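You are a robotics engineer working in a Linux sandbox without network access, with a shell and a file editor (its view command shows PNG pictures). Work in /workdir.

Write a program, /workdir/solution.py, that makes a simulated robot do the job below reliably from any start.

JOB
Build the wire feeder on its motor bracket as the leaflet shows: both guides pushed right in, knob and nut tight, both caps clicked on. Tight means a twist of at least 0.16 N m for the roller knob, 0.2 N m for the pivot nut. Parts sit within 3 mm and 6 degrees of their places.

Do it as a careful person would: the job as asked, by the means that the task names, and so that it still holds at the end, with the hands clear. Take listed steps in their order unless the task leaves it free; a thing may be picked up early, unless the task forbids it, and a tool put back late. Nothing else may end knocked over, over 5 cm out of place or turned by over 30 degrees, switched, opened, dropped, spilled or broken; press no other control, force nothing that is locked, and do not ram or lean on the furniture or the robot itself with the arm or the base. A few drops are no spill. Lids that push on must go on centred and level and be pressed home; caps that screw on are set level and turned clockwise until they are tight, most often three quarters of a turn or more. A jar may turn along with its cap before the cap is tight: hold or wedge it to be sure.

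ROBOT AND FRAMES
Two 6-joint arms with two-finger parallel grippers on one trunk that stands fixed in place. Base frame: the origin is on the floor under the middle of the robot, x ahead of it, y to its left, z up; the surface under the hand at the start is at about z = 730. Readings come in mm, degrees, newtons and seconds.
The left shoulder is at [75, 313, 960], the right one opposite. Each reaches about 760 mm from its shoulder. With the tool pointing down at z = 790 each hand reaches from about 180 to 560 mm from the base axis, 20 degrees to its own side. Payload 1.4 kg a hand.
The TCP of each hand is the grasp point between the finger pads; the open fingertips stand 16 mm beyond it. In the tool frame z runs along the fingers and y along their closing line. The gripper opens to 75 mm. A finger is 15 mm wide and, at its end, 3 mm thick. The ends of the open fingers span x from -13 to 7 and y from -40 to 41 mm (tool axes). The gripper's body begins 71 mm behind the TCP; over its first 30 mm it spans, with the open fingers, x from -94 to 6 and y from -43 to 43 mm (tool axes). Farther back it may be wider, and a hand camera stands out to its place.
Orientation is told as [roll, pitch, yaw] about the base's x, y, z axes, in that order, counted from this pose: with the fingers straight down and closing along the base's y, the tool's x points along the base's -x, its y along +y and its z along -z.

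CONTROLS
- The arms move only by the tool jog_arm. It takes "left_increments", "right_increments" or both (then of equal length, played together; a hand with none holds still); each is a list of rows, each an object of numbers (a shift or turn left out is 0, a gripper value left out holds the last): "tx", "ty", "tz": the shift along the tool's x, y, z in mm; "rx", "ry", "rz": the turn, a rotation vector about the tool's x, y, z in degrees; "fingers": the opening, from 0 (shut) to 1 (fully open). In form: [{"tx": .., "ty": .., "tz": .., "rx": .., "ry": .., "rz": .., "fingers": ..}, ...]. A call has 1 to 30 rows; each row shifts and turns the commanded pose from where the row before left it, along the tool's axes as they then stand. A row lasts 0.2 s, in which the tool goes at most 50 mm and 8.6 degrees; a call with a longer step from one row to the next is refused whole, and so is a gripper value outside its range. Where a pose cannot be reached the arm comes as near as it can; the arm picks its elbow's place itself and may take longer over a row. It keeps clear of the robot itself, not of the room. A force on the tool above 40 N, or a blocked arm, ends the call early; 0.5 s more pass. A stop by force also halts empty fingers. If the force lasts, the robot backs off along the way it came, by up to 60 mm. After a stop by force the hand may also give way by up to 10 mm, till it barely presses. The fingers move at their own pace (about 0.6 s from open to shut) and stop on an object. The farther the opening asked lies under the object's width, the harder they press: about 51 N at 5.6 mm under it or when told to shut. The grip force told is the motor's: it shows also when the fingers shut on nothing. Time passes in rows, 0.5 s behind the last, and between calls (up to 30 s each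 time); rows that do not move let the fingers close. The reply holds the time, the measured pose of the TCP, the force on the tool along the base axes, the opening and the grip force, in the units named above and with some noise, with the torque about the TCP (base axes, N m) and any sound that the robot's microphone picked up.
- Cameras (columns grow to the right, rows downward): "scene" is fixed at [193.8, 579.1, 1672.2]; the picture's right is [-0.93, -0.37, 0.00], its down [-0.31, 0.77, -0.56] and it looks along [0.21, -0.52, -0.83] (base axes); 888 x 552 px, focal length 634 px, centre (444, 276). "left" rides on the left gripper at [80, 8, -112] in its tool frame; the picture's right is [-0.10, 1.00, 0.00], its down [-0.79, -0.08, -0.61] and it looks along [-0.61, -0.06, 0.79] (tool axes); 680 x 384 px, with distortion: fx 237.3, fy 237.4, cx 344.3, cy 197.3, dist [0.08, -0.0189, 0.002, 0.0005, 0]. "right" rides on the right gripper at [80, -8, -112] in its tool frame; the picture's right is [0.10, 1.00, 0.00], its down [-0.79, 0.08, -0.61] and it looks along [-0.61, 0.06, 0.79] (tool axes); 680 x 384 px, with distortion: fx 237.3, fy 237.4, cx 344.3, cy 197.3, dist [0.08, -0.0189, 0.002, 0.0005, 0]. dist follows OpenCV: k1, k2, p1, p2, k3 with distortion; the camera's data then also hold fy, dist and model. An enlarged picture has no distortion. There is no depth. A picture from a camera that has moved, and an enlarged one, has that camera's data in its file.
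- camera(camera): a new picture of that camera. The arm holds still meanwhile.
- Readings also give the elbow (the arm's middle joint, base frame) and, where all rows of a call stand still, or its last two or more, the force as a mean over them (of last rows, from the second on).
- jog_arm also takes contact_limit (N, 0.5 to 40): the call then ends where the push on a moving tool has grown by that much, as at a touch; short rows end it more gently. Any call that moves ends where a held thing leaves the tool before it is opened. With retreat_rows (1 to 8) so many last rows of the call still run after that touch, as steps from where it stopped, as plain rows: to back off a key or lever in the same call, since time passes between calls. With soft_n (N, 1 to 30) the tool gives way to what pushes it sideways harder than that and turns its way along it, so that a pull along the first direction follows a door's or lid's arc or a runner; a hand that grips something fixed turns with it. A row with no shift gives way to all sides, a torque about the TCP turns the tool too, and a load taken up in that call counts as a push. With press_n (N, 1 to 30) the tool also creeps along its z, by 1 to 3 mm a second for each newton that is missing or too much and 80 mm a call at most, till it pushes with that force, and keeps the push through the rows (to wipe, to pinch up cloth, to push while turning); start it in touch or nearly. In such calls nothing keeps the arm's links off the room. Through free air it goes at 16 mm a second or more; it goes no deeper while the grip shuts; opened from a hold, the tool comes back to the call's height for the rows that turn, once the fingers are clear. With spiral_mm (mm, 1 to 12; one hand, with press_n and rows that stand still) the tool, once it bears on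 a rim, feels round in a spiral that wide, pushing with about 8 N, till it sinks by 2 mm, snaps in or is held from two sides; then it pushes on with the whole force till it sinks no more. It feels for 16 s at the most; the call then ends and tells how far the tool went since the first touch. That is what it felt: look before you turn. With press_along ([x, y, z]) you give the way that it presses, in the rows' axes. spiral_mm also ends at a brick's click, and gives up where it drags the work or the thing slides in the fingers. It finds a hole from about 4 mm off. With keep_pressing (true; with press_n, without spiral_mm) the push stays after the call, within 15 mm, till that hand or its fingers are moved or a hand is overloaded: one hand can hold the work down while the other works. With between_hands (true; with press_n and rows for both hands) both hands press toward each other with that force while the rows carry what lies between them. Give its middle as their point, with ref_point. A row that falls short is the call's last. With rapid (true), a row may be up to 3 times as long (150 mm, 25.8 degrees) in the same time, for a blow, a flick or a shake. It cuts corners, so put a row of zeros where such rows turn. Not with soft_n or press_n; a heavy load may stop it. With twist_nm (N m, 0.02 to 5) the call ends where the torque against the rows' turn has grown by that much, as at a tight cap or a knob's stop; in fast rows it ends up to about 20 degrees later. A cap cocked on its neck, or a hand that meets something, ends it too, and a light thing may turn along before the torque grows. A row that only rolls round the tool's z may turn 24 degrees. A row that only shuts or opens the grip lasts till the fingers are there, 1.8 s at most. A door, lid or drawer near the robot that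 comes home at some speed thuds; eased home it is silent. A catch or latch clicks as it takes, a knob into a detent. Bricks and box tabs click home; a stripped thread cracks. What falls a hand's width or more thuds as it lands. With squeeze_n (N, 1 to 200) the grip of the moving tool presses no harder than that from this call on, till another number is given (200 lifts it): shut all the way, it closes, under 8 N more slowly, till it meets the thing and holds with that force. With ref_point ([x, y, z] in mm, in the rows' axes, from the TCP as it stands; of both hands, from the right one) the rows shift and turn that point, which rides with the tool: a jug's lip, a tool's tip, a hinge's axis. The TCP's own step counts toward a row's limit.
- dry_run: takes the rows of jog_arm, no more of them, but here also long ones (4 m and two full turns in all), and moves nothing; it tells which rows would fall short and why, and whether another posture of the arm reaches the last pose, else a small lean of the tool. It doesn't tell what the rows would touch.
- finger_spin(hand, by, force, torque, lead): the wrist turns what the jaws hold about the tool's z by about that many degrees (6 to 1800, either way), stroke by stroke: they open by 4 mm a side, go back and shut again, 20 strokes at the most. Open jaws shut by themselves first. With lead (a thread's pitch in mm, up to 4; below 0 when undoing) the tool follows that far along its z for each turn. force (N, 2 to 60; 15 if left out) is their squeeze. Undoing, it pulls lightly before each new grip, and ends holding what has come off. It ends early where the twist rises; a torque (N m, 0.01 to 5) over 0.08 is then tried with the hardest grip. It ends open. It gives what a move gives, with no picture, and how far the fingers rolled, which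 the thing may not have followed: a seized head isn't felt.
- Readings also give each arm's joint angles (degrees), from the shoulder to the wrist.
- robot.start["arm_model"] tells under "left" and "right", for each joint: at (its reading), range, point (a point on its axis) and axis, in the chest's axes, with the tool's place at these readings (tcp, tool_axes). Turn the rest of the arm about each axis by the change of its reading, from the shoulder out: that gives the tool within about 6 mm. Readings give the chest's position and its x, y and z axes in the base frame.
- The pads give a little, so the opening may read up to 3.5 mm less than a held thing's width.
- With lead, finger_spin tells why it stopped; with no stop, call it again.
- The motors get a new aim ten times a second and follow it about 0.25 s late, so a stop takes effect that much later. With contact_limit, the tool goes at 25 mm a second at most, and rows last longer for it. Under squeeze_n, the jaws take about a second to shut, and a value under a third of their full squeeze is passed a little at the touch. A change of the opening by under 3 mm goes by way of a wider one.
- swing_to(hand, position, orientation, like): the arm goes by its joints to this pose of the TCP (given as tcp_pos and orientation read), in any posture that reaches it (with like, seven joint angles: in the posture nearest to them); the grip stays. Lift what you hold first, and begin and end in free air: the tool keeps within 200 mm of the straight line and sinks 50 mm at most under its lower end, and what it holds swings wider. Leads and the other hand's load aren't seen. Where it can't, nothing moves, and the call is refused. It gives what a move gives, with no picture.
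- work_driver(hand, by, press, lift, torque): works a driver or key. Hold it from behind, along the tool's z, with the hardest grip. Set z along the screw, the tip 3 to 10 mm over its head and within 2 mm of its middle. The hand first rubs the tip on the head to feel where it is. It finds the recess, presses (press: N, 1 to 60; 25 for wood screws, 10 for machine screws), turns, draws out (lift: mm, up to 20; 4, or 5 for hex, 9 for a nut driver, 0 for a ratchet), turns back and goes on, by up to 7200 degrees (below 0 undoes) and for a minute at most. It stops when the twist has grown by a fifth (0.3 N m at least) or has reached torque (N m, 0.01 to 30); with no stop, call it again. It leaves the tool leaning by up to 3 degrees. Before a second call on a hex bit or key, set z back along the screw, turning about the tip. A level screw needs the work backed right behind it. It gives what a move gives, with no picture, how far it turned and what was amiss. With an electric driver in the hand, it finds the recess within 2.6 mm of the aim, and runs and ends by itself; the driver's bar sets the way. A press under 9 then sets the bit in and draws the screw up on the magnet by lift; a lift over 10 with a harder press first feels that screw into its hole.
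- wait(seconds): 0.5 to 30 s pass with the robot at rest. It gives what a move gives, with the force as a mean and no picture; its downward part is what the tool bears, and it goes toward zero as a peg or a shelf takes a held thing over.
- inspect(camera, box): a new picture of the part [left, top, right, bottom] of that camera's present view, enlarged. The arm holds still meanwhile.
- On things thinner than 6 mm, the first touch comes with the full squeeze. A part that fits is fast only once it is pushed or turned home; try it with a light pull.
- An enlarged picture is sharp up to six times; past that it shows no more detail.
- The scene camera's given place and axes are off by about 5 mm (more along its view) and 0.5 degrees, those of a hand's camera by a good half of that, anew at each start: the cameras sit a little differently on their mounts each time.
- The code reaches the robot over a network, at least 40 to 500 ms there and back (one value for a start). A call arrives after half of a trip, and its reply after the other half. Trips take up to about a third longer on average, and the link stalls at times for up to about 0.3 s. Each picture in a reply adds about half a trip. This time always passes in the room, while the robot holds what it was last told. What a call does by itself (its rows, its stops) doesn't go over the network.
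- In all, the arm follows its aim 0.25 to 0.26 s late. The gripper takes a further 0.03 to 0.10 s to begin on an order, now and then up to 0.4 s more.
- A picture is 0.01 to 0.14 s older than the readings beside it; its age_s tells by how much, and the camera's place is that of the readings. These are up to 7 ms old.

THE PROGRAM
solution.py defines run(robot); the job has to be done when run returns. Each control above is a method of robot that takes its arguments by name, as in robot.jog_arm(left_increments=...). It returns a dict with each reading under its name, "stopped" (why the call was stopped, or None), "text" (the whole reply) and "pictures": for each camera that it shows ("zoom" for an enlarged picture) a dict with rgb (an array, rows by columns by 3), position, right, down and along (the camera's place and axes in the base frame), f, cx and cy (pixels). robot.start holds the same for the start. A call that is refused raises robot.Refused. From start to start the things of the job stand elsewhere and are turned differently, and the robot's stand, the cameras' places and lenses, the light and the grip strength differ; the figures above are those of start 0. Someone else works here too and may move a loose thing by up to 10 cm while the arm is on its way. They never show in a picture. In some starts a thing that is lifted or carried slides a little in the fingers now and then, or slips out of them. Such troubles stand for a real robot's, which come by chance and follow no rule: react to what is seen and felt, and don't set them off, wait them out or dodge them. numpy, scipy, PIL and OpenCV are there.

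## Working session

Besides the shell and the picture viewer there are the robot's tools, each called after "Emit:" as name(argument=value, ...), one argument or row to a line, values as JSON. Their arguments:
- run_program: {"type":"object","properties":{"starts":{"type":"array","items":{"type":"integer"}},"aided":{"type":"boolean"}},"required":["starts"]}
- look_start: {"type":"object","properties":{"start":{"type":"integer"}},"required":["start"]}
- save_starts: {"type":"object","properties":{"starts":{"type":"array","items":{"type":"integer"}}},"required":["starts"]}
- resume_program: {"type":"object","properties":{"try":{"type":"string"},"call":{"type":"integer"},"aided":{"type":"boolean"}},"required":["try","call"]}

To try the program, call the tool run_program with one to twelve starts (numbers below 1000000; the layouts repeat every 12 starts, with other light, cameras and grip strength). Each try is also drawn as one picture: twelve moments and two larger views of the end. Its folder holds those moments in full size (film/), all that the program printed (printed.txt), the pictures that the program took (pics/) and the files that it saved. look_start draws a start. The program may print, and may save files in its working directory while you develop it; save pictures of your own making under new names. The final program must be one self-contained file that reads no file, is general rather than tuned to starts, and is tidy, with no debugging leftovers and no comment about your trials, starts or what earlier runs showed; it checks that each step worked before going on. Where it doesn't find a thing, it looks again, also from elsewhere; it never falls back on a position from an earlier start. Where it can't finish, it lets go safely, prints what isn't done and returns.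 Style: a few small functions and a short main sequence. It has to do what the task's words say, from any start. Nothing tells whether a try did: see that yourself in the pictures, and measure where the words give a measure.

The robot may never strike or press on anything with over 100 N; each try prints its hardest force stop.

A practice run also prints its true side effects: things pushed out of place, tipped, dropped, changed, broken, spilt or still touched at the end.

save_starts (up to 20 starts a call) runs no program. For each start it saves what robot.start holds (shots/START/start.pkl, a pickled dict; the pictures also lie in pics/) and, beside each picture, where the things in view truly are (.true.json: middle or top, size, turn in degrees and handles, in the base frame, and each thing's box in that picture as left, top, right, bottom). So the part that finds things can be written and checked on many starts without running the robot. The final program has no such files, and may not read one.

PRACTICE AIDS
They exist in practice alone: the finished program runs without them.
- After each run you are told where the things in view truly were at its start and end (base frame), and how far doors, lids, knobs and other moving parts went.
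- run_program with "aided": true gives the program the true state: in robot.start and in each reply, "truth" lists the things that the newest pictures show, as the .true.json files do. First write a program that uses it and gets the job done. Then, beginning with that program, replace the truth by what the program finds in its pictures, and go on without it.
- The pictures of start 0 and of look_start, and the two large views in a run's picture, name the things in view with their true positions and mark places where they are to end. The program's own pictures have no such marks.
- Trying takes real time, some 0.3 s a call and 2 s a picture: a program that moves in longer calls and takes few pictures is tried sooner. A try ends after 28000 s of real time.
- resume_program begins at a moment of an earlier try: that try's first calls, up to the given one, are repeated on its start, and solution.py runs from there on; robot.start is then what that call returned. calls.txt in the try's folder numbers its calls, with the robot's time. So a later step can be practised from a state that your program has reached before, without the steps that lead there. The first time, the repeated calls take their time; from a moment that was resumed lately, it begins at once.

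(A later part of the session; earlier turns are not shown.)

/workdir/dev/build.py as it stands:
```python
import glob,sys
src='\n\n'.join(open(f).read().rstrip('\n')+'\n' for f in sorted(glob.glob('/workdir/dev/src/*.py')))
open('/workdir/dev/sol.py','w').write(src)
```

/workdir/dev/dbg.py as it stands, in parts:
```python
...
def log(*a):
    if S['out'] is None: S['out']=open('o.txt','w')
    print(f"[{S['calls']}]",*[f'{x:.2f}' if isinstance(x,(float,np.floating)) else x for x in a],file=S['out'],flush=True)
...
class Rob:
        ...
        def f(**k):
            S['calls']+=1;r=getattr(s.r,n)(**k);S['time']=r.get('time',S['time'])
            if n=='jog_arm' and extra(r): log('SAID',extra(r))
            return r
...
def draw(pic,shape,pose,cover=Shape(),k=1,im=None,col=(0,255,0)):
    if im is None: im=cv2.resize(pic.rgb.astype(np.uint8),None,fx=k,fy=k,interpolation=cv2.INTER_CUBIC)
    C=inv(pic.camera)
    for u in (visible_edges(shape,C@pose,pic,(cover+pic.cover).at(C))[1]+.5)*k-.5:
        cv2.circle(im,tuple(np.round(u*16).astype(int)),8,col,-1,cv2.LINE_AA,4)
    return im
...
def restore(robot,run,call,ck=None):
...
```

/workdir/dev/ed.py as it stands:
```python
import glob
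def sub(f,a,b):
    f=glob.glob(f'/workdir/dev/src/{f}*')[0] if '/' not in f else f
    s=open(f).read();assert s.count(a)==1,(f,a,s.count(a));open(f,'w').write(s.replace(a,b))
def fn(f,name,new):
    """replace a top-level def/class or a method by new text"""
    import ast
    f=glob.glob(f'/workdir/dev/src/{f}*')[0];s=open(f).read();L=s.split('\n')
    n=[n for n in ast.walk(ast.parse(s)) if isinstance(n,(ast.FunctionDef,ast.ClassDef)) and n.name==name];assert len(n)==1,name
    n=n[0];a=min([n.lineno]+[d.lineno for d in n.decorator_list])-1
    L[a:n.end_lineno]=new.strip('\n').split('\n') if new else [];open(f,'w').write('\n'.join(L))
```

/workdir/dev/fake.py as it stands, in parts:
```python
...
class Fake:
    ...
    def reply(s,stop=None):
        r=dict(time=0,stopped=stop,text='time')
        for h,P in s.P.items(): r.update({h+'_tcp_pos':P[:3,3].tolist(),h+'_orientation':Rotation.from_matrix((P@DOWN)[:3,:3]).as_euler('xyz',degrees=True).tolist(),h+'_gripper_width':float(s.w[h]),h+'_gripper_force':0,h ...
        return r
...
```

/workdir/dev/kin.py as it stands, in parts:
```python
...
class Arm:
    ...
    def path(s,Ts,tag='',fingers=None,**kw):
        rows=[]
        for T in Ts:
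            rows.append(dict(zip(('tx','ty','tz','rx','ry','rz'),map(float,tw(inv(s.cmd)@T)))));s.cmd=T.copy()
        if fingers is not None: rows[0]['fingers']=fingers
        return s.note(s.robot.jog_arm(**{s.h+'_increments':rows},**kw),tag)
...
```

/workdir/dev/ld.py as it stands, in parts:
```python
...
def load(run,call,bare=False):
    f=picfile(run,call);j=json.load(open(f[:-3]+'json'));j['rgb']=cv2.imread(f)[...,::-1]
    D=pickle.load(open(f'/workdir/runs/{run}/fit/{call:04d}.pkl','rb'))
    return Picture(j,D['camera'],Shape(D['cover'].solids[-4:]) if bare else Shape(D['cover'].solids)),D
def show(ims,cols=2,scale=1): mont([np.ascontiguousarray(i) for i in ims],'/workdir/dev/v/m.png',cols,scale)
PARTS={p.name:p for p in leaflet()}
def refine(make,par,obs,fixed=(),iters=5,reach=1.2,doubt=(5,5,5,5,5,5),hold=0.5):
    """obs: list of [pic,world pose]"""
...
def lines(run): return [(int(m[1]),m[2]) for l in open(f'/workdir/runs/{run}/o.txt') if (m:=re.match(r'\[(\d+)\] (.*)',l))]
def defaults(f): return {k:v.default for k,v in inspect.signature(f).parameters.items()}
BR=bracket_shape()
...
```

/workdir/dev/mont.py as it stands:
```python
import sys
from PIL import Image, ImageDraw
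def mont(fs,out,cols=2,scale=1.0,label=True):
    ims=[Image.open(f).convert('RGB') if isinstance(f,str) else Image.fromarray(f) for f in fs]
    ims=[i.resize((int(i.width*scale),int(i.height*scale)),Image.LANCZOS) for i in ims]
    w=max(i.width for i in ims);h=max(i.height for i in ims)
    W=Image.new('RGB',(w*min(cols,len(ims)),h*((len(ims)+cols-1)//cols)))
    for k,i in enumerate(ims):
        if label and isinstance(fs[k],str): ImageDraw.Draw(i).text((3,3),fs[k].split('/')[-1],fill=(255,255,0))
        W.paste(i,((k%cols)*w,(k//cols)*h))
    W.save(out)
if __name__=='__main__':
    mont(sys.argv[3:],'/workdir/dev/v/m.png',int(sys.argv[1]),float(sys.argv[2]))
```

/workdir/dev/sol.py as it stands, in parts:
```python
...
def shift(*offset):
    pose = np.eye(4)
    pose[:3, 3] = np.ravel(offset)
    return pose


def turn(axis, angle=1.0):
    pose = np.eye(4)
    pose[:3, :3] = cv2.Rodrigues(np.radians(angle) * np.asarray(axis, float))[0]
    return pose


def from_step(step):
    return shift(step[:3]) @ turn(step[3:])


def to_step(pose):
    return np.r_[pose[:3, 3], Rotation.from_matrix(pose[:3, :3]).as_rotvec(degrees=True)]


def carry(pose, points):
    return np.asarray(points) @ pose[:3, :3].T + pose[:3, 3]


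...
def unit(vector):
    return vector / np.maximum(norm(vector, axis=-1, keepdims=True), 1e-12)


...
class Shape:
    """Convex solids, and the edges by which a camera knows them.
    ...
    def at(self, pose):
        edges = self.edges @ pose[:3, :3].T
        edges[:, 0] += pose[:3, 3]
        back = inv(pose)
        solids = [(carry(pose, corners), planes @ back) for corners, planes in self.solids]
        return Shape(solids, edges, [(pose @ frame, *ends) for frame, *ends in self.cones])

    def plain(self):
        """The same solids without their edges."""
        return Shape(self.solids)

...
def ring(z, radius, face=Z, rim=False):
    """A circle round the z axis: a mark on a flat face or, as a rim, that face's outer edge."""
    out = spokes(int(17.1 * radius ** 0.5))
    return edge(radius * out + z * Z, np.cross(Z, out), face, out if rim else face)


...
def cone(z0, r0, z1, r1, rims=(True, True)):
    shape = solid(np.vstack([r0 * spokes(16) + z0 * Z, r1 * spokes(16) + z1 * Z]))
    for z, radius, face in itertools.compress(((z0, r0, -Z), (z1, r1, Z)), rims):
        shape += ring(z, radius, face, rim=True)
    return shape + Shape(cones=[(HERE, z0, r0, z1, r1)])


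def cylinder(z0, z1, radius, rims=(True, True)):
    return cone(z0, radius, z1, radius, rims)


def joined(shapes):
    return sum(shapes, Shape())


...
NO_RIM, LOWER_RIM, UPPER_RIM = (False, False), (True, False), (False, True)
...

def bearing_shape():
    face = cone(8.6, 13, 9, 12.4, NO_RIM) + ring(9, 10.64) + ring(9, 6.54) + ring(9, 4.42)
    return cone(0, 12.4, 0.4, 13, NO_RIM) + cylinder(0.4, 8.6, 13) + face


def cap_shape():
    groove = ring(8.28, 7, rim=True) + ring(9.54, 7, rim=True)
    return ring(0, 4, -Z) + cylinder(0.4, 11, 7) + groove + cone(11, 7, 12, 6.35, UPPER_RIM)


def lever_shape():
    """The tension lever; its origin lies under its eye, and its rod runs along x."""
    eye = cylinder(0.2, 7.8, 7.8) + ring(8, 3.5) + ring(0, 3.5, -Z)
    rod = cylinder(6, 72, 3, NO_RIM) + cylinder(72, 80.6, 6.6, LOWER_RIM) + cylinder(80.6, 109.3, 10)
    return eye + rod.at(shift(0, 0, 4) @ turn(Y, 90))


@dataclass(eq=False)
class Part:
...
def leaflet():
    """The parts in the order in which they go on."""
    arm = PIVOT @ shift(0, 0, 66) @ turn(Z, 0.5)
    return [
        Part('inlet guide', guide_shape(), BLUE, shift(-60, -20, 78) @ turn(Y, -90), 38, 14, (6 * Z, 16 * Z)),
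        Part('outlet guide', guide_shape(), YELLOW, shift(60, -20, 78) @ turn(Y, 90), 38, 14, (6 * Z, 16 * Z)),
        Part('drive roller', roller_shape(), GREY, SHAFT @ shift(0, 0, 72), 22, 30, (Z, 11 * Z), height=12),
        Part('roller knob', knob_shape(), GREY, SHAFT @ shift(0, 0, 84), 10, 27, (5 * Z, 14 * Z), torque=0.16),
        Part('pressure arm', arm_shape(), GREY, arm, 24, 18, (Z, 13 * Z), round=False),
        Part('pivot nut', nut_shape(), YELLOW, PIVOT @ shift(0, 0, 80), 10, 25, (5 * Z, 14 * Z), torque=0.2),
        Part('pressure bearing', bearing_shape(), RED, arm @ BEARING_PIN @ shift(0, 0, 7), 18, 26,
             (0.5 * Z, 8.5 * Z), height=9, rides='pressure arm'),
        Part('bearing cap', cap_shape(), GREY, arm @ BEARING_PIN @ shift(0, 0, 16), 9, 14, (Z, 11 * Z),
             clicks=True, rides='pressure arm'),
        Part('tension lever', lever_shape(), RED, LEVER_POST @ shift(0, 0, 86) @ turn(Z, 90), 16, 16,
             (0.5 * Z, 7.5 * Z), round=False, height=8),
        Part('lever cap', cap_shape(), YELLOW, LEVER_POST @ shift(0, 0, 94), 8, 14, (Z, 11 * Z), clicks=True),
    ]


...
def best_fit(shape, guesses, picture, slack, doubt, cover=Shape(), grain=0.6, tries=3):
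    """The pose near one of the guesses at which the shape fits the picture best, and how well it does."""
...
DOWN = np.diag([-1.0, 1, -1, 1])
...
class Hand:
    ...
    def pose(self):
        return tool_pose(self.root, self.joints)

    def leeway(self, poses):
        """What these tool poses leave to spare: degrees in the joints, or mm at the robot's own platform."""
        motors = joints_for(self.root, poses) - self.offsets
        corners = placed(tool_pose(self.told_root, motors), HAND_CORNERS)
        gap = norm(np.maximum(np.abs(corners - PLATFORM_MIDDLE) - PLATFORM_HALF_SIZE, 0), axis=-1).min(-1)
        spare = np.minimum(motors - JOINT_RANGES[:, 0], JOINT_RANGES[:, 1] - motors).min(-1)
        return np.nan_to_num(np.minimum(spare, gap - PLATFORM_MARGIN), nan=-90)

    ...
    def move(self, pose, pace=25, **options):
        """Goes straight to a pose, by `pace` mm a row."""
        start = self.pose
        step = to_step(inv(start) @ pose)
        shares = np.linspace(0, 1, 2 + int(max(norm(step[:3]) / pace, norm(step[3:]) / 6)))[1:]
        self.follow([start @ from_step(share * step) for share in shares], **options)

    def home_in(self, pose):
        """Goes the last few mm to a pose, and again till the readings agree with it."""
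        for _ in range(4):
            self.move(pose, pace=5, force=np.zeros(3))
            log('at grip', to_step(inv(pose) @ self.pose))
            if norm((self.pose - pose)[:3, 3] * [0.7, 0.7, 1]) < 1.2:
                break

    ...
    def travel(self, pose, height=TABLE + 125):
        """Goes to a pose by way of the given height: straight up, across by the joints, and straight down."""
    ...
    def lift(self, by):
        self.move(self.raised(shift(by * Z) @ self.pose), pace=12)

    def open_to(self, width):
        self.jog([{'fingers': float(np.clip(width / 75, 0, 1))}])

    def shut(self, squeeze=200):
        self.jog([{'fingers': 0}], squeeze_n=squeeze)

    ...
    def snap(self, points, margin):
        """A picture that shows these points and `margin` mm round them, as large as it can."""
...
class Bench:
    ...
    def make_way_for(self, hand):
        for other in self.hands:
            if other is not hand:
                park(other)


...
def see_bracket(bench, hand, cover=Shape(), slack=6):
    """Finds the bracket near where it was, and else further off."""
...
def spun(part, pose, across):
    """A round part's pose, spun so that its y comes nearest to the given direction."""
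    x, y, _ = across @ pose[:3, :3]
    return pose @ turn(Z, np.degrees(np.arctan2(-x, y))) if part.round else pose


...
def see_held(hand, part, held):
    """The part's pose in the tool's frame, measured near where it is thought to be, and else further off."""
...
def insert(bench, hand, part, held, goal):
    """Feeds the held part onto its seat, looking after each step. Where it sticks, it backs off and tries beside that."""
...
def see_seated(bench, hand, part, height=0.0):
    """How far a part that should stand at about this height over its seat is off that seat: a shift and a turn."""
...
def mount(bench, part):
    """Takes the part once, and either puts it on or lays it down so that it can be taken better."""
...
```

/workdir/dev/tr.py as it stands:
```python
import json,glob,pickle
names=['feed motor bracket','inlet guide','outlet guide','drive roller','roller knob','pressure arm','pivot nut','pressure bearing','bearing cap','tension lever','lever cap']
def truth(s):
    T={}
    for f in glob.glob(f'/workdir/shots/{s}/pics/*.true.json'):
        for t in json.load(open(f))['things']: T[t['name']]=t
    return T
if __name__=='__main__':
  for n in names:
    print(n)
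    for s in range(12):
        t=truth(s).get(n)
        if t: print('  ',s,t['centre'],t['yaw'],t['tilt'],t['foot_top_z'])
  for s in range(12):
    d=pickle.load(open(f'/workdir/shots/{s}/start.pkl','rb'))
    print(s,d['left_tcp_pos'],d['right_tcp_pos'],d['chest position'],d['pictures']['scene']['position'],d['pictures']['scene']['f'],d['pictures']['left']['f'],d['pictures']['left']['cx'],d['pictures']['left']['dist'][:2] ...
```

View /workdir/dev/v/m.png

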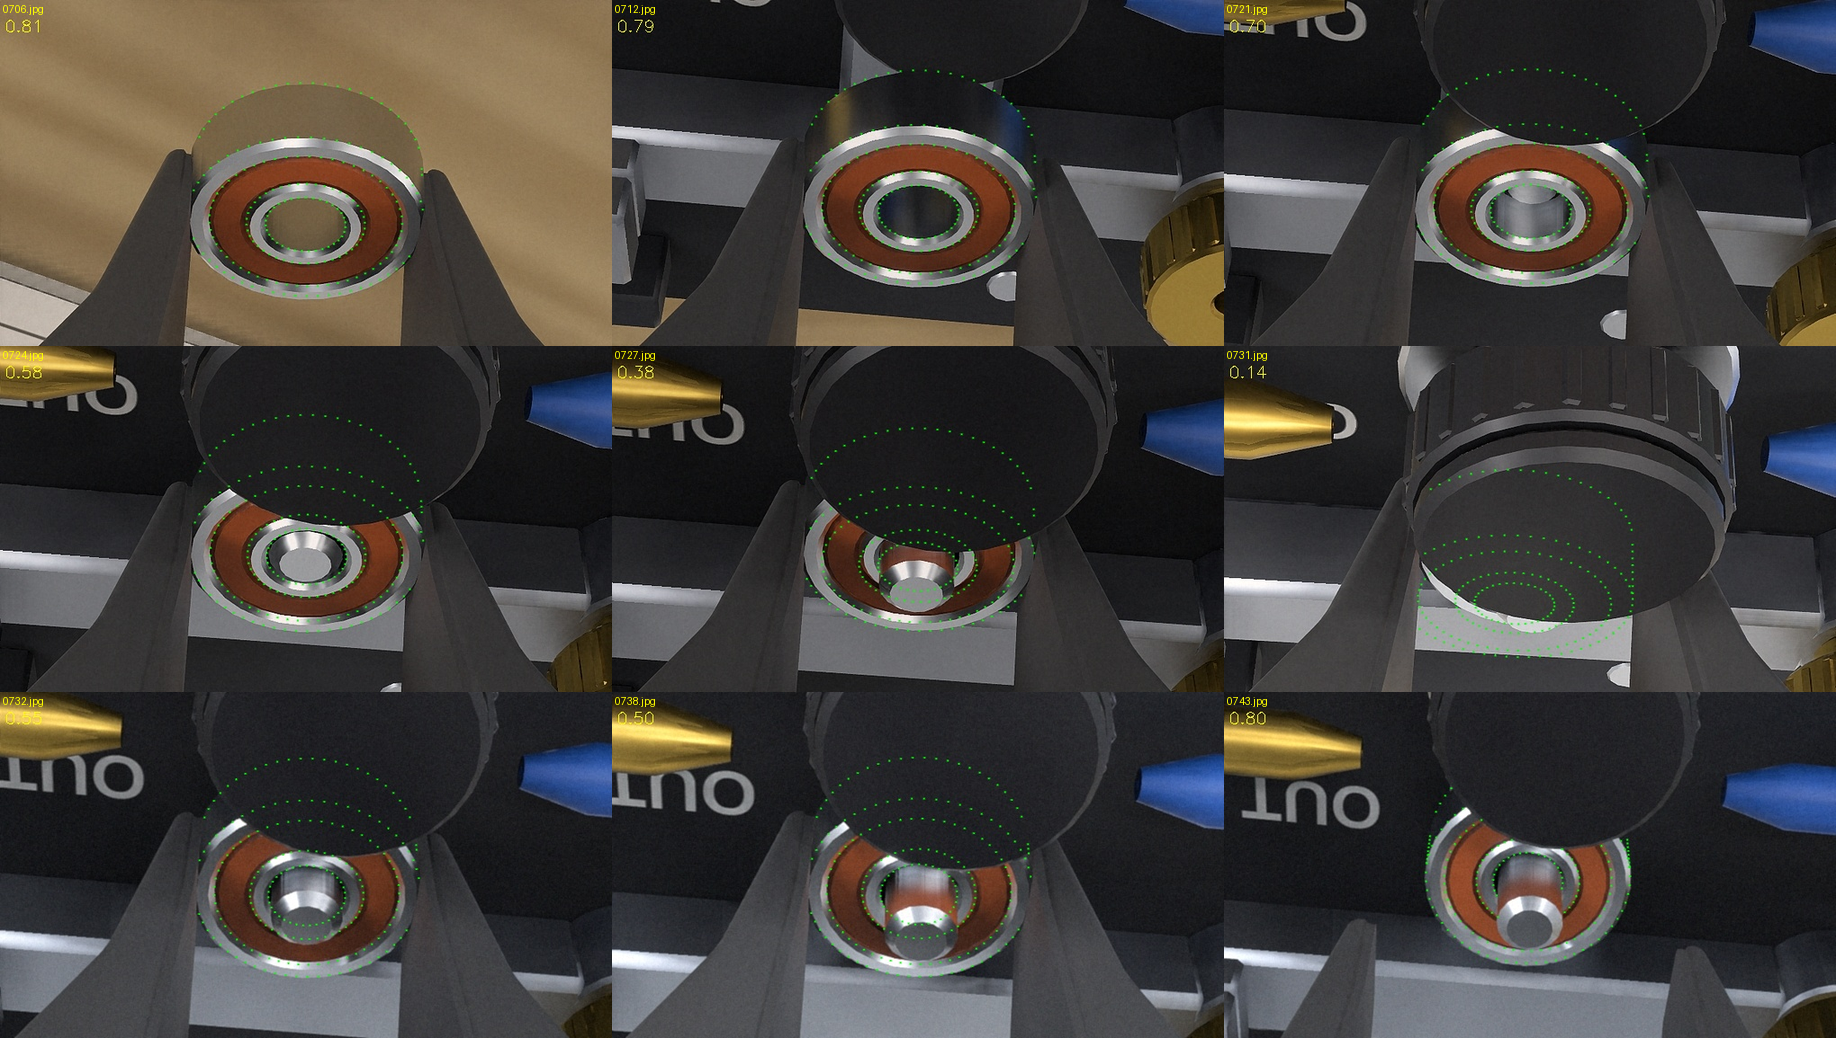

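```bash
cd /workdir/dev && cat > h5.py <<'E'
from ld import *
def bearing(r=13,z0=.6,z1=8.3,r1=12.3,r2=11.1,r3=10.5,zs=8.4,r4=6.7,r5=6.1,r6=5.0,r7=4.35,z7=8.3):
    face = cone(z1, r, 9, r1, UPPER_RIM) + ring(9, r2) + ring(zs, r3) + ring(zs, r4)+ ring(9, r5)+ ring(9, r6) + ring(z7, r7)
    return cylinder(z0, z1, r) + Shape([],face.edges,face.cones)
obs=[];A=PARTS['pressure arm'];n='pressure bearing'
for r,cs in (('029_start9',(721,724,750)),('029_start1',(732,735,738,743))):
    L=lines(r)
    for c in cs:
        pb,Db=load(r,c-1);p,D=load(r,c,True);T=best_fit(BR,[Db['T']],pb,2,(3,)*6)[0]
        sw=[l for k,l in L if k==c-1 and l.startswith('swing pressure')][0];W=T@A.home@from_step(np.array(sw.split('[')[1].split(']')[0].split(),float));S=W@inv(A.home)@PARTS[n].home
        p.cover=p.cover+A.shape.plain().at(W)+PARTS['roller knob'].shape.plain().at(T@PARTS['roller knob'].seat)
        free=c in (721,724,732)
        F,q=best_fit(bearing(),[D['T']],p,2,(6,6,6,3,3,.1));print(r,c,(inv(S)@F)[:3,3],(inv(S)@F)[:2,2]*57,q,sw)
        if free:
            e=(inv(S)@p.camera)[:3,3];f=(inv(S)@F)[:3,3];d=unit(f-e);f=f-d*(f[:2]@d[:2])/(d[:2]@d[:2]);print('  on axis',f);S=S@shift(f[2]*Z)
        obs.append([p,S,(.05,.05,1 if free else .003,.5,.5,.1)])
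S0=[o[1] for o in obs]
for r,cs in (('029_start9',(696,698,706,709,715)),):
  for c in cs:
    p,D=load(r,c);obs.append([p,best_fit(bearing(),[D['T']],p,2,(6,6,6,3,3,1))[0]])
par=refine(bearing,defaults(bearing),obs,iters=4,reach=.4,fixed=('r',))
for (p,T,_),S in zip(obs,S0):
    T2,q=best_fit(bearing(**par),[T],p,3,(6,6,6,5,5,.01));print(to_step(inv(S)@T),to_step(inv(S)@T2),q)
show([x[:,100:580] for k in (2,9) for x in (obs[k][0].rgb.astype(np.uint8),draw(obs[k][0],bearing(**par),obs[k][1]))],2,1.7)
E
python3 h5.py
```

```text
029_start9 721 [ 0.36  0.86 12.72] [-0.39 -0.81] 0.9019278630797118 swing pressure arm [-0.01 -0.19  0.26  0.08  0.15  0.01] 0.69
  on axis [ 0.43  0.03 13.51]
029_start9 724 [-0.01  1.12  7.71] [-0.53 -0.97] 0.881744519732346 swing pressure arm [ 0.08 -0.03  0.11  0.05  0.12  0.01] 0.66
  on axis [0.06 0.   8.79]
029_start9 750 [ 3.2  -0.25 -2.75] [-0.28  0.2 ] 0.3156573844602305 swing pressure arm [-0.14 -0.26  0.18  0.1   0.07 -0.26] 0.62
029_start1 732 [0.23 0.9  3.51] [-0.19  0.46] 0.8521040111934056 swing pressure arm [ 0.03  0.1   0.63 -0.12  0.17 -0.02] 0.65
  on axis [0.3  0.02 4.64]
029_start1 735 [0.08 1.01 0.15] [-0.45  0.55] 0.8581188947488396 swing pressure arm [ 0.1   0.08  0.48 -0.18  0.22  0.12] 0.63
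029_start1 738 [ 0.35  1.25 -0.21] [-0.31  0.67] 0.8569197469264082 swing pressure arm [ 0.08  0.12  0.58 -0.1   0.18  0.02] 0.64
029_start1 743 [ 0.38  0.15 -0.9 ] [-0.01  0.14] 0.8488772836336809 swing pressure arm [ 0.2   0.53  0.28 -0.01  0.15 -0.03] 0.67
rms,q [0.05 0.64] r=13.00 z0=0.53 z1=8.37 r1=12.38 r2=11.05 r3=10.45 zs=8.38 r4=6.50 r5=5.99 r6=4.89 r7=4.38 z7=8.40
[ 0.29  0.01 -0.08  0.45  0.2  -0.  ] [ 0.39  0.43 -0.43  0.72 -0.37 -0.  ] 0.9127691591203679
[ 0.05  0.02 -0.17  0.13 -0.54  0.  ] [ 0.06  0.17 -0.29  0.28 -0.63  0.  ] 0.9246752259267045
[ 0.05  0.    0.   -0.1  -0.08 -0.  ] [ 1.96  0.64  2.36 -0.99  0.56 -0.  ] 0.41728088814924436
[ 0.19  0.   -0.18 -1.    0.29  0.  ] [ 0.29  0.11 -0.3  -0.92 -0.26  0.01] 0.9037271878766833
[-0.02 -0.13  0.   -0.7   0.19 -0.  ] [ 0.14  0.14  1.09 -1.56 -0.37  0.  ] 0.9041159591180421
[-0.06 -0.1   0.   -0.5   0.48 -0.  ] [ 0.41  0.32  0.8  -1.81 -0.24  0.01] 0.8961621536384348
[ 0.02 -0.1  -0.   -0.38  0.5  -0.  ] [ 0.4  -0.08 -0.57  0.12 -0.06 -0.  ] 0.8849727191040567
```

View /workdir/dev/v/m.png

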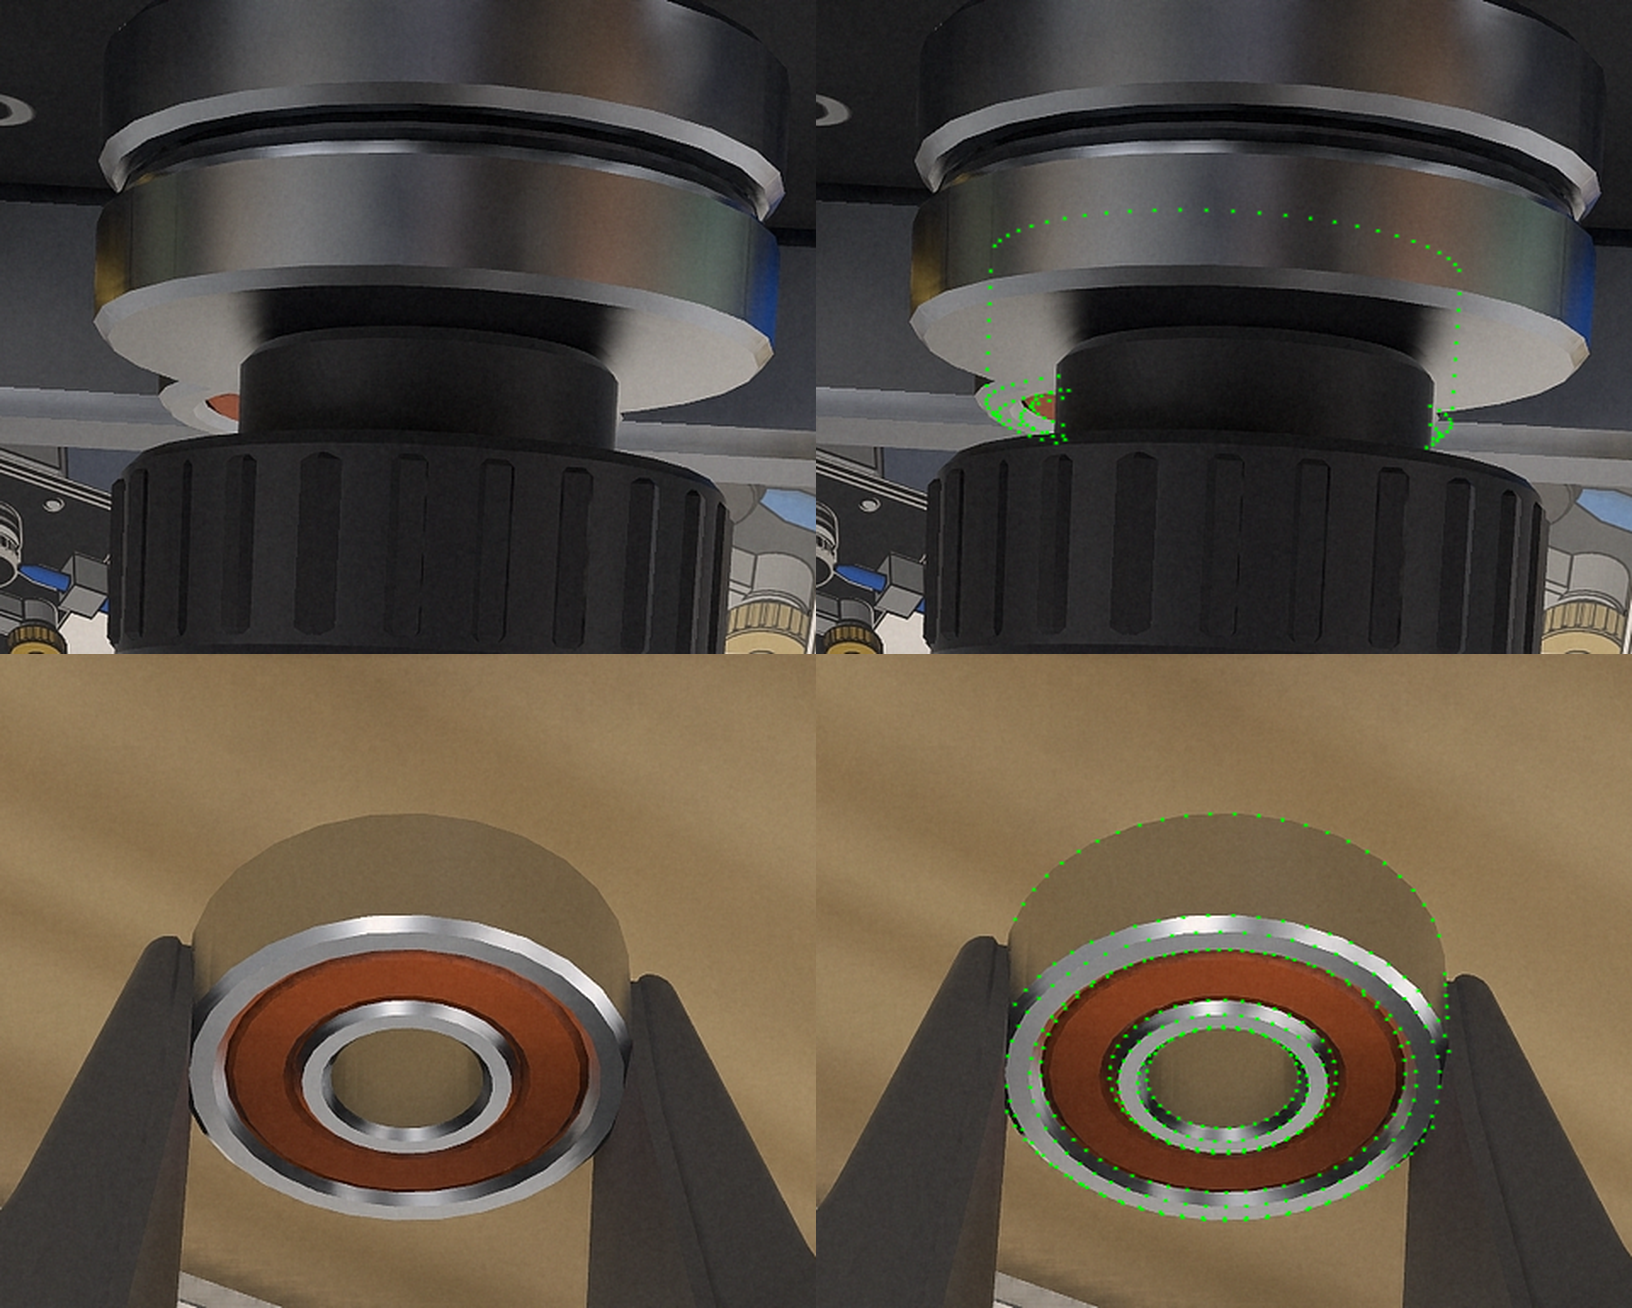

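```bash
cd /workdir/dev && ls ../runs/029_start3 && python3 - <<'E'
from ed import *
fn('20_','bearing_shape','''
def bearing_shape():
    rings = ((9, 11.05), (8.4, 10.45), (8.4, 6.5), (9, 6), (9, 4.9), (8.4, 4.38))
    face = ring(9, 12.38, rim=True) + joined(ring(z, radius) for z, radius in rings)
    return cone(0, 12.4, 0.53, 13, NO_RIM) + cylinder(0.53, 8.37, 13) + face
''')
fn('20_','cap_shape','''
def cap_shape():
    groove = ring(8.23, 7.19, rim=True) + ring(9.63, 7.19, rim=True)
    return ring(0, 4, -Z) + cylinder(0, 11, 7.19) + groove + cone(11, 7.19, 12, 6.43, UPPER_RIM)
''')
fn('20_','lever_shape','''
def lever_shape():
    """The tension lever; its origin lies under its eye, and its rod runs along x."""
    eye = cylinder(0, 7.03, 8, UPPER_RIM) + cone(7.03, 8, 8, 7.23, UPPER_RIM) + ring(8, 4.05) + ring(0, 4.05, -Z)
    rod = cylinder(6, 71.8, 2.67, NO_RIM) + cylinder(71.8, 73, 7) + cylinder(73, 81.2, 5.8).plain()
    knob = cone(81.2, 9.1, 82.05, 9.97, LOWER_RIM) + cylinder(82.05, 110.7, 9.97)
    return eye + (rod + knob).at(shift(0, 0, 4) @ turn(Y, 90))
''')
sub('20_','BEARING_PIN @ shift(0, 0, 16), 9, 14','BEARING_PIN @ shift(0, 0, 17), 8, 14')
sub('20_','shift(0, 0, 94), 8, 14','shift(0, 0, 95), 7, 14')
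E
python3 build.py; cat > ../solution.py <<'E'
import sys; sys.path.insert(0,'/workdir/dev')
from dbg import *
@guarded
def run(robot):
    ck=min(int(f.split('ck_')[1][:-4]) for f in glob.glob('/workdir/runs/029_start3/ck_*'))
    b=restore(robot,'029_start3',138,ck);h=b.hands[0];p=b.parts[0]
    held=inv(h.pose)@pickle.load(open('/workdir/runs/029_start3/fit/0138.pkl','rb'))['T']
    b.bracket=pickle.load(open('/workdir/runs/029_start3/fit/0137.pkl','rb'))['T']
    for f in (0,1,2,3,4,5,6,7,0,-2,-3,-4,-5,-6,-7,-8,0,1,2,3,4,5,6,7,8,9):
        seat=b.bracket@p.seat
        off=inv(seat)@h.pose@held
        h.move(shift(-seat[:3,:2]@off[:2,3])@h.pose,force=f*seat[:3,2])
        see_bracket(b,h,p.shape.at(h.pose@held));held=see_held(h,p,held)
        log('pull',f,(inv(b.bracket@p.seat)@h.pose@held)[:3,3],np.array(h.reply['left_force'])@seat[:3,2],b.bracket[:3,3])
E
```

```text
calls.txt
ck_143.pkl
ck_78.pkl
film
film.png
fit
jog.txt
o.txt
pics
printed.txt
solution.py
```

Emit:
resume_program(
  try="029_start3",
  call=138,
)

```text
start 3: the program ran to its end; ended at 170 s after 24 calls; force stops 0; side effects: wf inlet is still touched; picture: runs/030_start3/film.png
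truly, at the start (base frame, mm): feed motor bracket middle [415.0, -29.0, 781.0], turned 42.0 degrees; drive roller middle [242.0, 78.0, 736.0], turned -37.0 degrees; inlet guide middle [560.0, 261.0, 736.0], turned 112.0 degrees; outlet guide middle [449.0, -187.0, 746.0], turned 99.0 degrees; pressure arm middle [340.0, 337.0, 744.0], turned 3.0 degrees; pressure bearing middle [239.0, -50.0, 734.0], turned 109.0 degrees; tension lever middle [281.0, -234.0, 742.0], turned 143.0 degrees; roller knob middle [263.0, 225.0, 738.0], turned 164.0 degrees; pivot nut middle [542.0, 119.0, 737.0], turned 112.0 degrees; bearing cap middle [272.0, -321.0, 736.0], turned 140.0 degrees; lever cap middle [393.0, -374.0, 736.0], turned -60.0 degrees; roller parts board middle [410.0, 230.0, 742.0], turned -90.0 degrees; lever parts board middle [410.0, -250.0, 742.0], turned -90.0 degrees; wire feeder leaflet middle [707.0, 38.0, 863.0], turned -90.0 degrees
truly, at the end (base frame, mm): feed motor bracket middle [415.0, -29.0, 781.0], turned 42.0 degrees; drive roller middle [242.0, 78.0, 736.0], turned -37.0 degrees; inlet guide middle [323.0, -135.0, 808.0], turned -143.0 degrees; outlet guide middle [449.0, -187.0, 746.0], turned 99.0 degrees; pressure arm middle [340.0, 337.0, 744.0], turned 3.0 degrees; pressure bearing middle [239.0, -50.0, 734.0], turned 109.0 degrees; tension lever middle [281.0, -234.0, 742.0], turned 143.0 degrees; roller knob middle [263.0, 225.0, 738.0], turned 164.0 degrees; pivot nut middle [542.0, 119.0, 737.0], turned 112.0 degrees; bearing cap middle [272.0, -321.0, 736.0], turned 140.0 degrees; lever cap middle [393.0, -374.0, 736.0], turned -60.0 degrees; lever parts board middle [410.0, -250.0, 742.0], turned -90.0 degrees; castor wheel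 middle [376.0, -550.0, 746.0], turned to -0.1 degrees (shut 0.0, open 360.0); castor bag middle [383.0, -578.0, 751.0]; castor fork middle [383.0, -570.0, 750.0], turned to -1.6 degrees (shut 0.0, open 360.0); base castor middle [386.0, -589.0, 755.0], turned 174.0 degrees
truly, parts that move: castor wheel turns from 0 (shut) to 360 (open) degrees: -0.1 at the start, -0.1 to -0.1 on the way, -0.1 at the end; castor fork turns from 0 (shut) to 360 (open) degrees: -1.6 at the start, -1.6 to -1.5 on the way, -1.6 at the end
```

```bash
cd /workdir && dev/lg runs/030_start3
```

```text
[141] pull 0 [-0.29  0.58  0.36] 0.71 [418.63 -29.49 730.89]
[144] pull 1 [-0.32 -0.24  0.38] -0.10 [417.54 -30.71 731.02]
[147] pull 2 [-0.26 -0.16  0.9 ] -0.81 [415.64 -32.71 731.3 ]
[150] pull 3 [-0.07 -0.27  5.11] -1.00 [415.34 -33.31 731.04]
[153] pull 4 [ 0.58 -0.15 14.49] -1.94 [415.54 -33.25 731.16]
[156] pull 5 [ 1.17 -0.07 22.17] -0.66 [416.24 -33.93 731.73]
[159] pull 6 [ 0.61  0.15 53.14] 1.29 [417.07 -32.67 731.8 ]
[162] Traceback (most recent call last):
  File "/workdir/dev/dbg.py", line 79, in run
    try: f(Rob(robot))
         ~^^^^^^^^^^^^
  File "solution.py", line 13, in run
    see_bracket(b,h,p.shape.at(h.pose@held));held=see_held(h,p,held)
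    ~~~~~~~~~~~^^^^^^^^^^^^^^^^^^^^^^^^^^^^^
  File "/workdir/dev/sol.py", line 936, in see_bracket
    raise Trouble('the bracket is not where it was')
sol.Trouble: the bracket is not where it was

[162] END t 169.60 cpu 2.47
```

```bash
cd /workdir/dev && cat > ../solution.py <<'E'
import sys; sys.path.insert(0,'/workdir/dev')
from dbg import *
@guarded
def run(robot):
    b=restore(robot,'029_start3',143);h=b.hands[0];p=b.parts[0]
    def look(tag):
        J=b.bracket@shift(-60,-20,78)
        c=[J@turn(Z,s)@DOWN@shift(10,-h.mount[1,3],-40) for s in (90,-90)];c=c[np.argmax(h.leeway(np.array(c)))]
        h.travel(c);see_bracket(b,h);h.home_in(b.bracket@shift(-60,-20,78)@inv(J)@c);see_bracket(b,h)
        pic=h.snap([carry(b.bracket,[-60,-20,82])],8);log(tag,(inv(b.bracket)@pic.camera)[:3,3])
        cv2.imwrite(tag+'.png',pic.rgb[...,::-1].astype(np.uint8));see_seated(b,h,p)
    b.mounted=[]
    look('a')
    h.open_to(44)
    c=[shift(-60,-20,82.3)@turn(Z,s)@DOWN@shift(0,0,-16) for s in (90,-90)];c=c[np.argmax(h.leeway(b.bracket@np.array(c)))]
    for sq in (15,30,200):
        h.move(shift(8*Z)@b.bracket@c);see_bracket(b,h);h.home_in(b.bracket@c);h.move(h.pose,force=-2*Z);see_bracket(b,h)
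        h.shut(sq);log('squeeze',sq,h.opening,h.reply['left_gripper_force']);see_bracket(b,h);h.open_to(44)
    h.lift(15)
    look('b')
    h.open_to(26)
    c=[shift(-71,-20,74)@turn(Z,s)@DOWN@shift(0,0,-16) for s in (0,180)];c=c[np.argmax(h.leeway(b.bracket@np.array(c)))]
    h.travel(shift(20*Z)@b.bracket@c);see_bracket(b,h);h.home_in(b.bracket@c);h.shut();see_bracket(b,h);held=inv(h.pose)@b.bracket@p.seat;held=spun(p,held,Y)
    for f in (0,1,2,3,4,5,6,7,8):
        seat=b.bracket@p.seat
        off=inv(seat)@h.pose@held
        if off[2,3]>8: break
        h.move(shift(-seat[:3,:2]@off[:2,3])@h.pose,force=f*seat[:3,2])
        see_bracket(b,h,p.shape.at(h.pose@held));held=see_held(h,p,held)
        log('pull',f,(inv(b.bracket@p.seat)@h.pose@held)[:3,3],np.array(h.reply['left_force'])@seat[:3,2],b.bracket[:3,3])
E
```

```text
(no output)
```

Emit:
resume_program(
  try="029_start3",
  call=143,
)

```text
start 3: the program ran to its end; ended at 164 s after 0 calls; force stops 0; side effects: none; picture: runs/031_start3/film.png
truly, at the start (base frame, mm): feed motor bracket middle [415.0, -29.0, 781.0], turned 42.0 degrees; drive roller middle [242.0, 78.0, 736.0], turned -37.0 degrees; inlet guide middle [560.0, 261.0, 736.0], turned 112.0 degrees; outlet guide middle [449.0, -187.0, 746.0], turned 99.0 degrees; pressure arm middle [340.0, 337.0, 744.0], turned 3.0 degrees; pressure bearing middle [239.0, -50.0, 734.0], turned 109.0 degrees; tension lever middle [281.0, -234.0, 742.0], turned 143.0 degrees; roller knob middle [263.0, 225.0, 738.0], turned 164.0 degrees; pivot nut middle [542.0, 119.0, 737.0], turned 112.0 degrees; bearing cap middle [272.0, -321.0, 736.0], turned 140.0 degrees; lever cap middle [393.0, -374.0, 736.0], turned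 -60.0 degrees; roller parts board middle [410.0, 230.0, 742.0], turned -90.0 degrees; lever parts board middle [410.0, -250.0, 742.0], turned -90.0 degrees; wire feeder leaflet middle [707.0, 38.0, 863.0], turned -90.0 degrees
truly, at the end (base frame, mm): feed motor bracket middle [415.0, -29.0, 781.0], turned 42.0 degrees; drive roller middle [242.0, 78.0, 736.0], turned -37.0 degrees; inlet guide middle [391.0, -76.0, 807.0], turned -138.0 degrees; outlet guide middle [449.0, -187.0, 746.0], turned 99.0 degrees; pressure arm middle [340.0, 337.0, 744.0], turned 3.0 degrees; pressure bearing middle [239.0, -50.0, 734.0], turned 109.0 degrees; tension lever middle [281.0, -234.0, 742.0], turned 143.0 degrees; roller knob middle [263.0, 225.0, 738.0], turned 164.0 degrees; bearing cap middle [272.0, -321.0, 736.0], turned 140.0 degrees; lever cap middle [393.0, -374.0, 736.0], turned -60.0 degrees; lever parts board middle [410.0, -250.0, 742.0], turned -90.0 degrees; castor wheel middle [376.0, -550.0, 746.0], turned to -0.1 degrees (shut 0.0, open 360.0); castor bag middle [383.0, -578.0, 751.0]; castor fork middle [383.0, -570.0, 750.0], turned to -1.6 degrees (shut 0.0, open 360.0); base castor middle [386.0, -589.0, 755.0], turned 174.0 degrees; locking peg middle [272.0, -668.0, 747.0], turned -90.0 degrees
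truly, parts that move: castor wheel turns from 0 (shut) to 360 (open) degrees: -0.1 at the start, -0.1 to -0.1 on the way, -0.1 at the end; castor fork turns from 0 (shut) to 360 (open) degrees: -1.6 at the start, -1.6 to -1.6 on the way, -1.6 at the end
```

```bash
cd /workdir && dev/lg runs/031_start3; python3 dev/mont.py 2 1.2 runs/031_start3/[ab].png
```

```text
[143] Traceback (most recent call last):
  File "/workdir/dev/dbg.py", line 79, in run
    try: f(Rob(robot))
         ~^^^^^^^^^^^^
  File "solution.py", line 13, in run
    look('a')
    ~~~~^^^^^
  File "solution.py", line 9, in look
    h.travel(c);see_bracket(b,h);h.home_in(b.bracket@shift(-60,-20,78)@inv(J)@c);see_bracket(b,h)
    ~~~~~~~~^^^
  File "/workdir/dev/sol.py", line 758, in travel
    self.follow(rise + across + descent[::-1] + [pose])
    ~~~~~~~~~~~^^^^^^^^^^^^^^^^^^^^^^^^^^^^^^^^^^^^^^^^
  File "/workdir/dev/sol.py", line 722, in follow
    raise Trouble(f'the {self.name} hand cannot reach that far')
sol.Trouble: the left hand cannot reach that far

[143] END t 0 cpu 0.49Traceback (most recent call last):
  File "/workdir/dev/mont.py", line 13, in <module>
    mont(sys.argv[3:],'/workdir/dev/v/m.png',int(sys.argv[1]),float(sys.argv[2]))
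    ~~~~^^^^^^^^^^^^^^^^^^^^^^^^^^^^^^^^^^^^^^^^^^^^^^^^^^^^^^^^^^^^^^^^^^^^^^^^^
  File "/workdir/dev/mont.py", line 4, in mont
    ims=[Image.open(f).convert('RGB') if isinstance(f,str) else Image.fromarray(f) for f in fs]
         ~~~~~~~~~~^^^
    fp = builtins.open(filename, "rb")
FileNotFoundError: [Errno 2] No such file or directory: 'runs/031_start3/[ab].png'
```

View /workdir/dev/v/m.png

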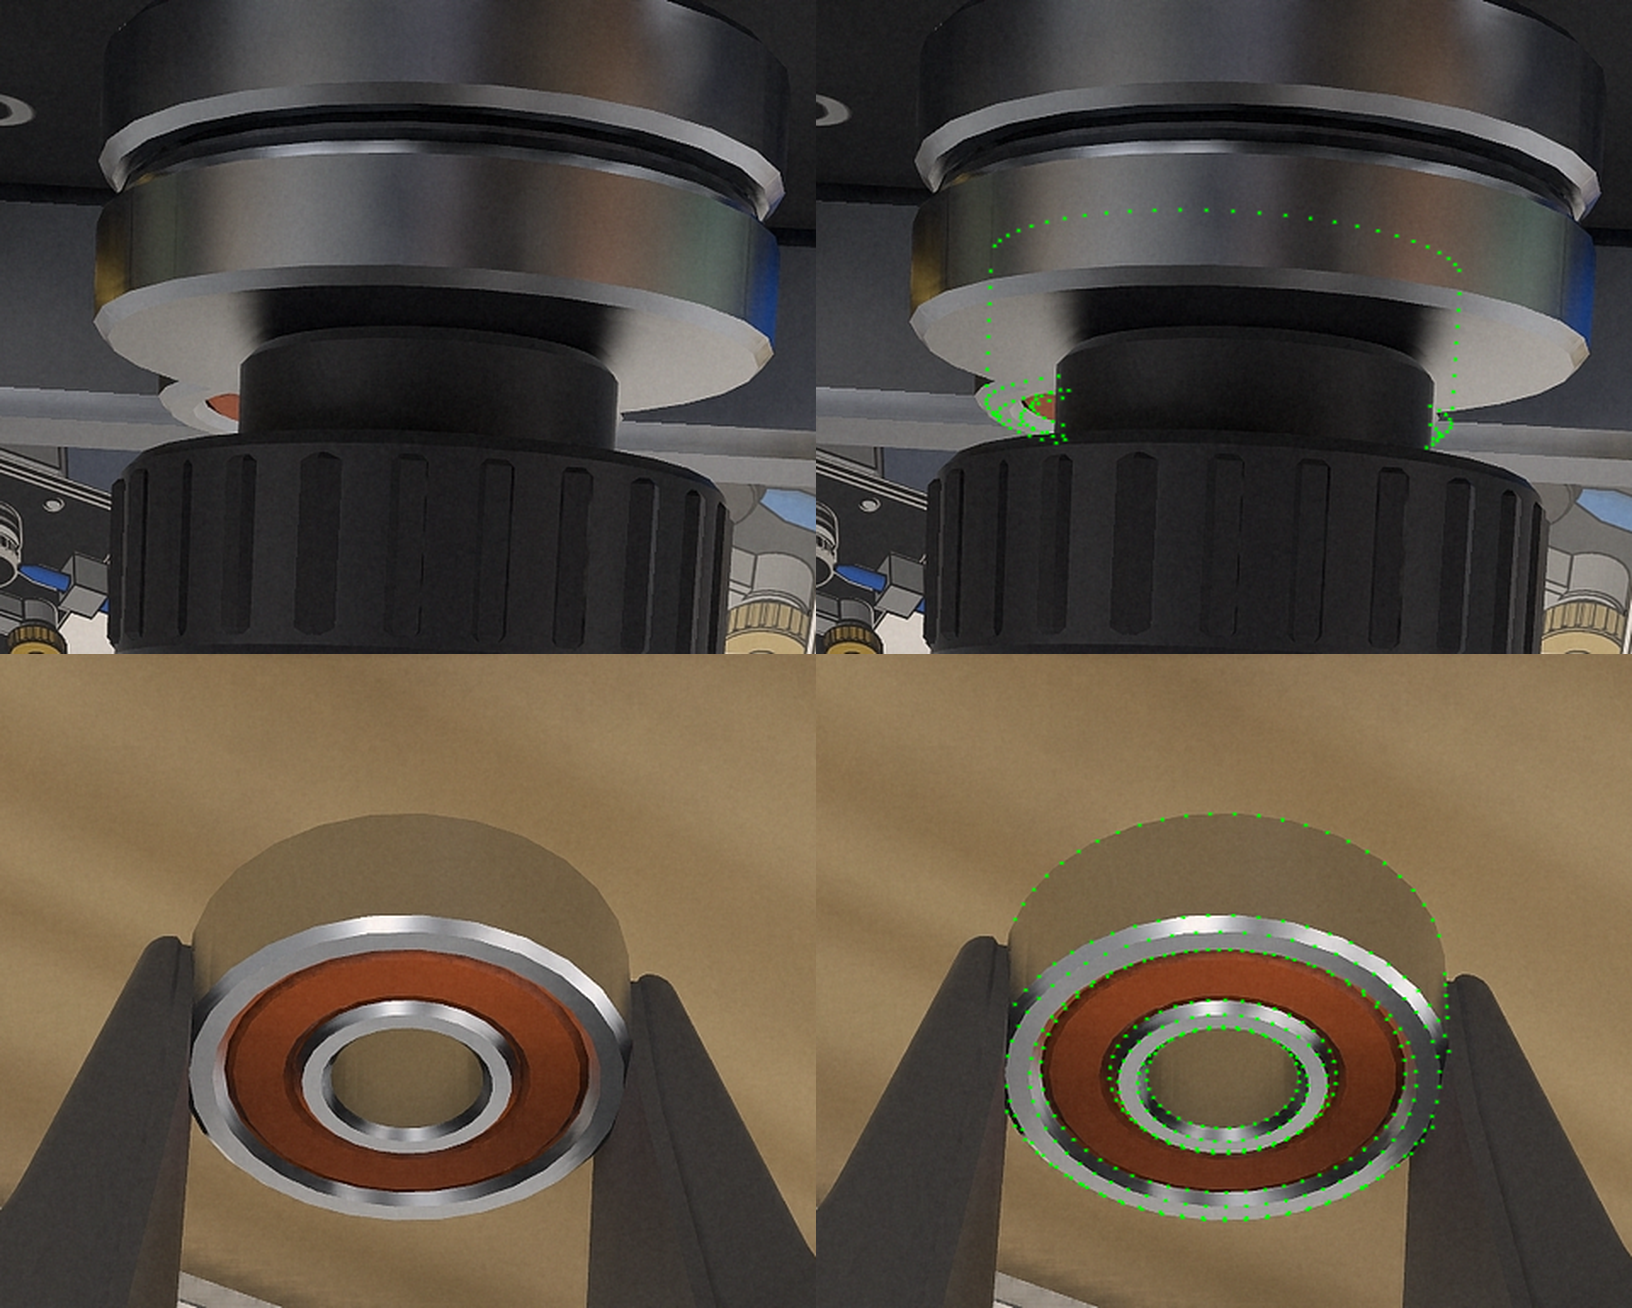

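```bash
cd /workdir/dev && cat > ../solution.py <<'E'
import sys; sys.path.insert(0,'/workdir/dev')
from dbg import *
@guarded
def run(robot):
    b=restore(robot,'029_start3',143);h=b.hands[1];p=b.parts[0];b.make_way_for(h)
    def best(at,spins,back):
        c=[shift(at)@turn(Z,s)@turn(Y,t)@DOWN@shift(back) for t in (0,10,-10,20,-20) for s in spins]
        l=h.leeway(b.bracket@np.array(c));log(l);return c[np.argmax(np.minimum(l,6))]
    def look(tag):
        c=best((-60,-20,78),(90,-90),(10,-h.mount[1,3],-35))
        h.travel(b.bracket@c);see_bracket(b,h);h.home_in(b.bracket@c);see_bracket(b,h)
        pic=h.snap([carry(b.bracket,[-60,-20,82])],8);log(tag,(inv(b.bracket)@pic.camera)[:3,3])
        cv2.imwrite(tag+'.png',pic.rgb[...,::-1].astype(np.uint8));see_seated(b,h,p)
    b.mounted=[]
    look('a')
    h.open_to(44)
    c=best((-60,-20,82.3),(90,-90),(0,0,-16))
    for sq in (15,30,200):
        h.move(shift(8*Z)@b.bracket@c);see_bracket(b,h);h.home_in(b.bracket@c);h.move(h.pose,force=-2*Z);see_bracket(b,h)
        h.shut(sq);log('squeeze',sq,h.opening,h.reply['right_gripper_force']);see_bracket(b,h);h.open_to(44)
    h.lift(15)
    look('b')
    h.open_to(26)
    c=best((-71,-20,74),(0,180),(0,0,-16))
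    h.travel(shift(20*Z)@b.bracket@c);see_bracket(b,h);h.home_in(b.bracket@c);h.shut();see_bracket(b,h);held=inv(h.pose)@b.bracket@p.seat;held=spun(p,held,Y)
    for f in (0,1,2,3,4,5,6,7,8):
        seat=b.bracket@p.seat
        off=inv(seat)@h.pose@held
        if off[2,3]>8: break
        h.move(shift(-seat[:3,:2]@off[:2,3])@h.pose,force=f*seat[:3,2])
        see_bracket(b,h,p.shape.at(h.pose@held));held=see_held(h,p,held)
        log('pull',f,(inv(b.bracket@p.seat)@h.pose@held)[:3,3],np.array(h.reply['right_force'])@seat[:3,2],b.bracket[:3,3])
E
```

```text
(no output)
```

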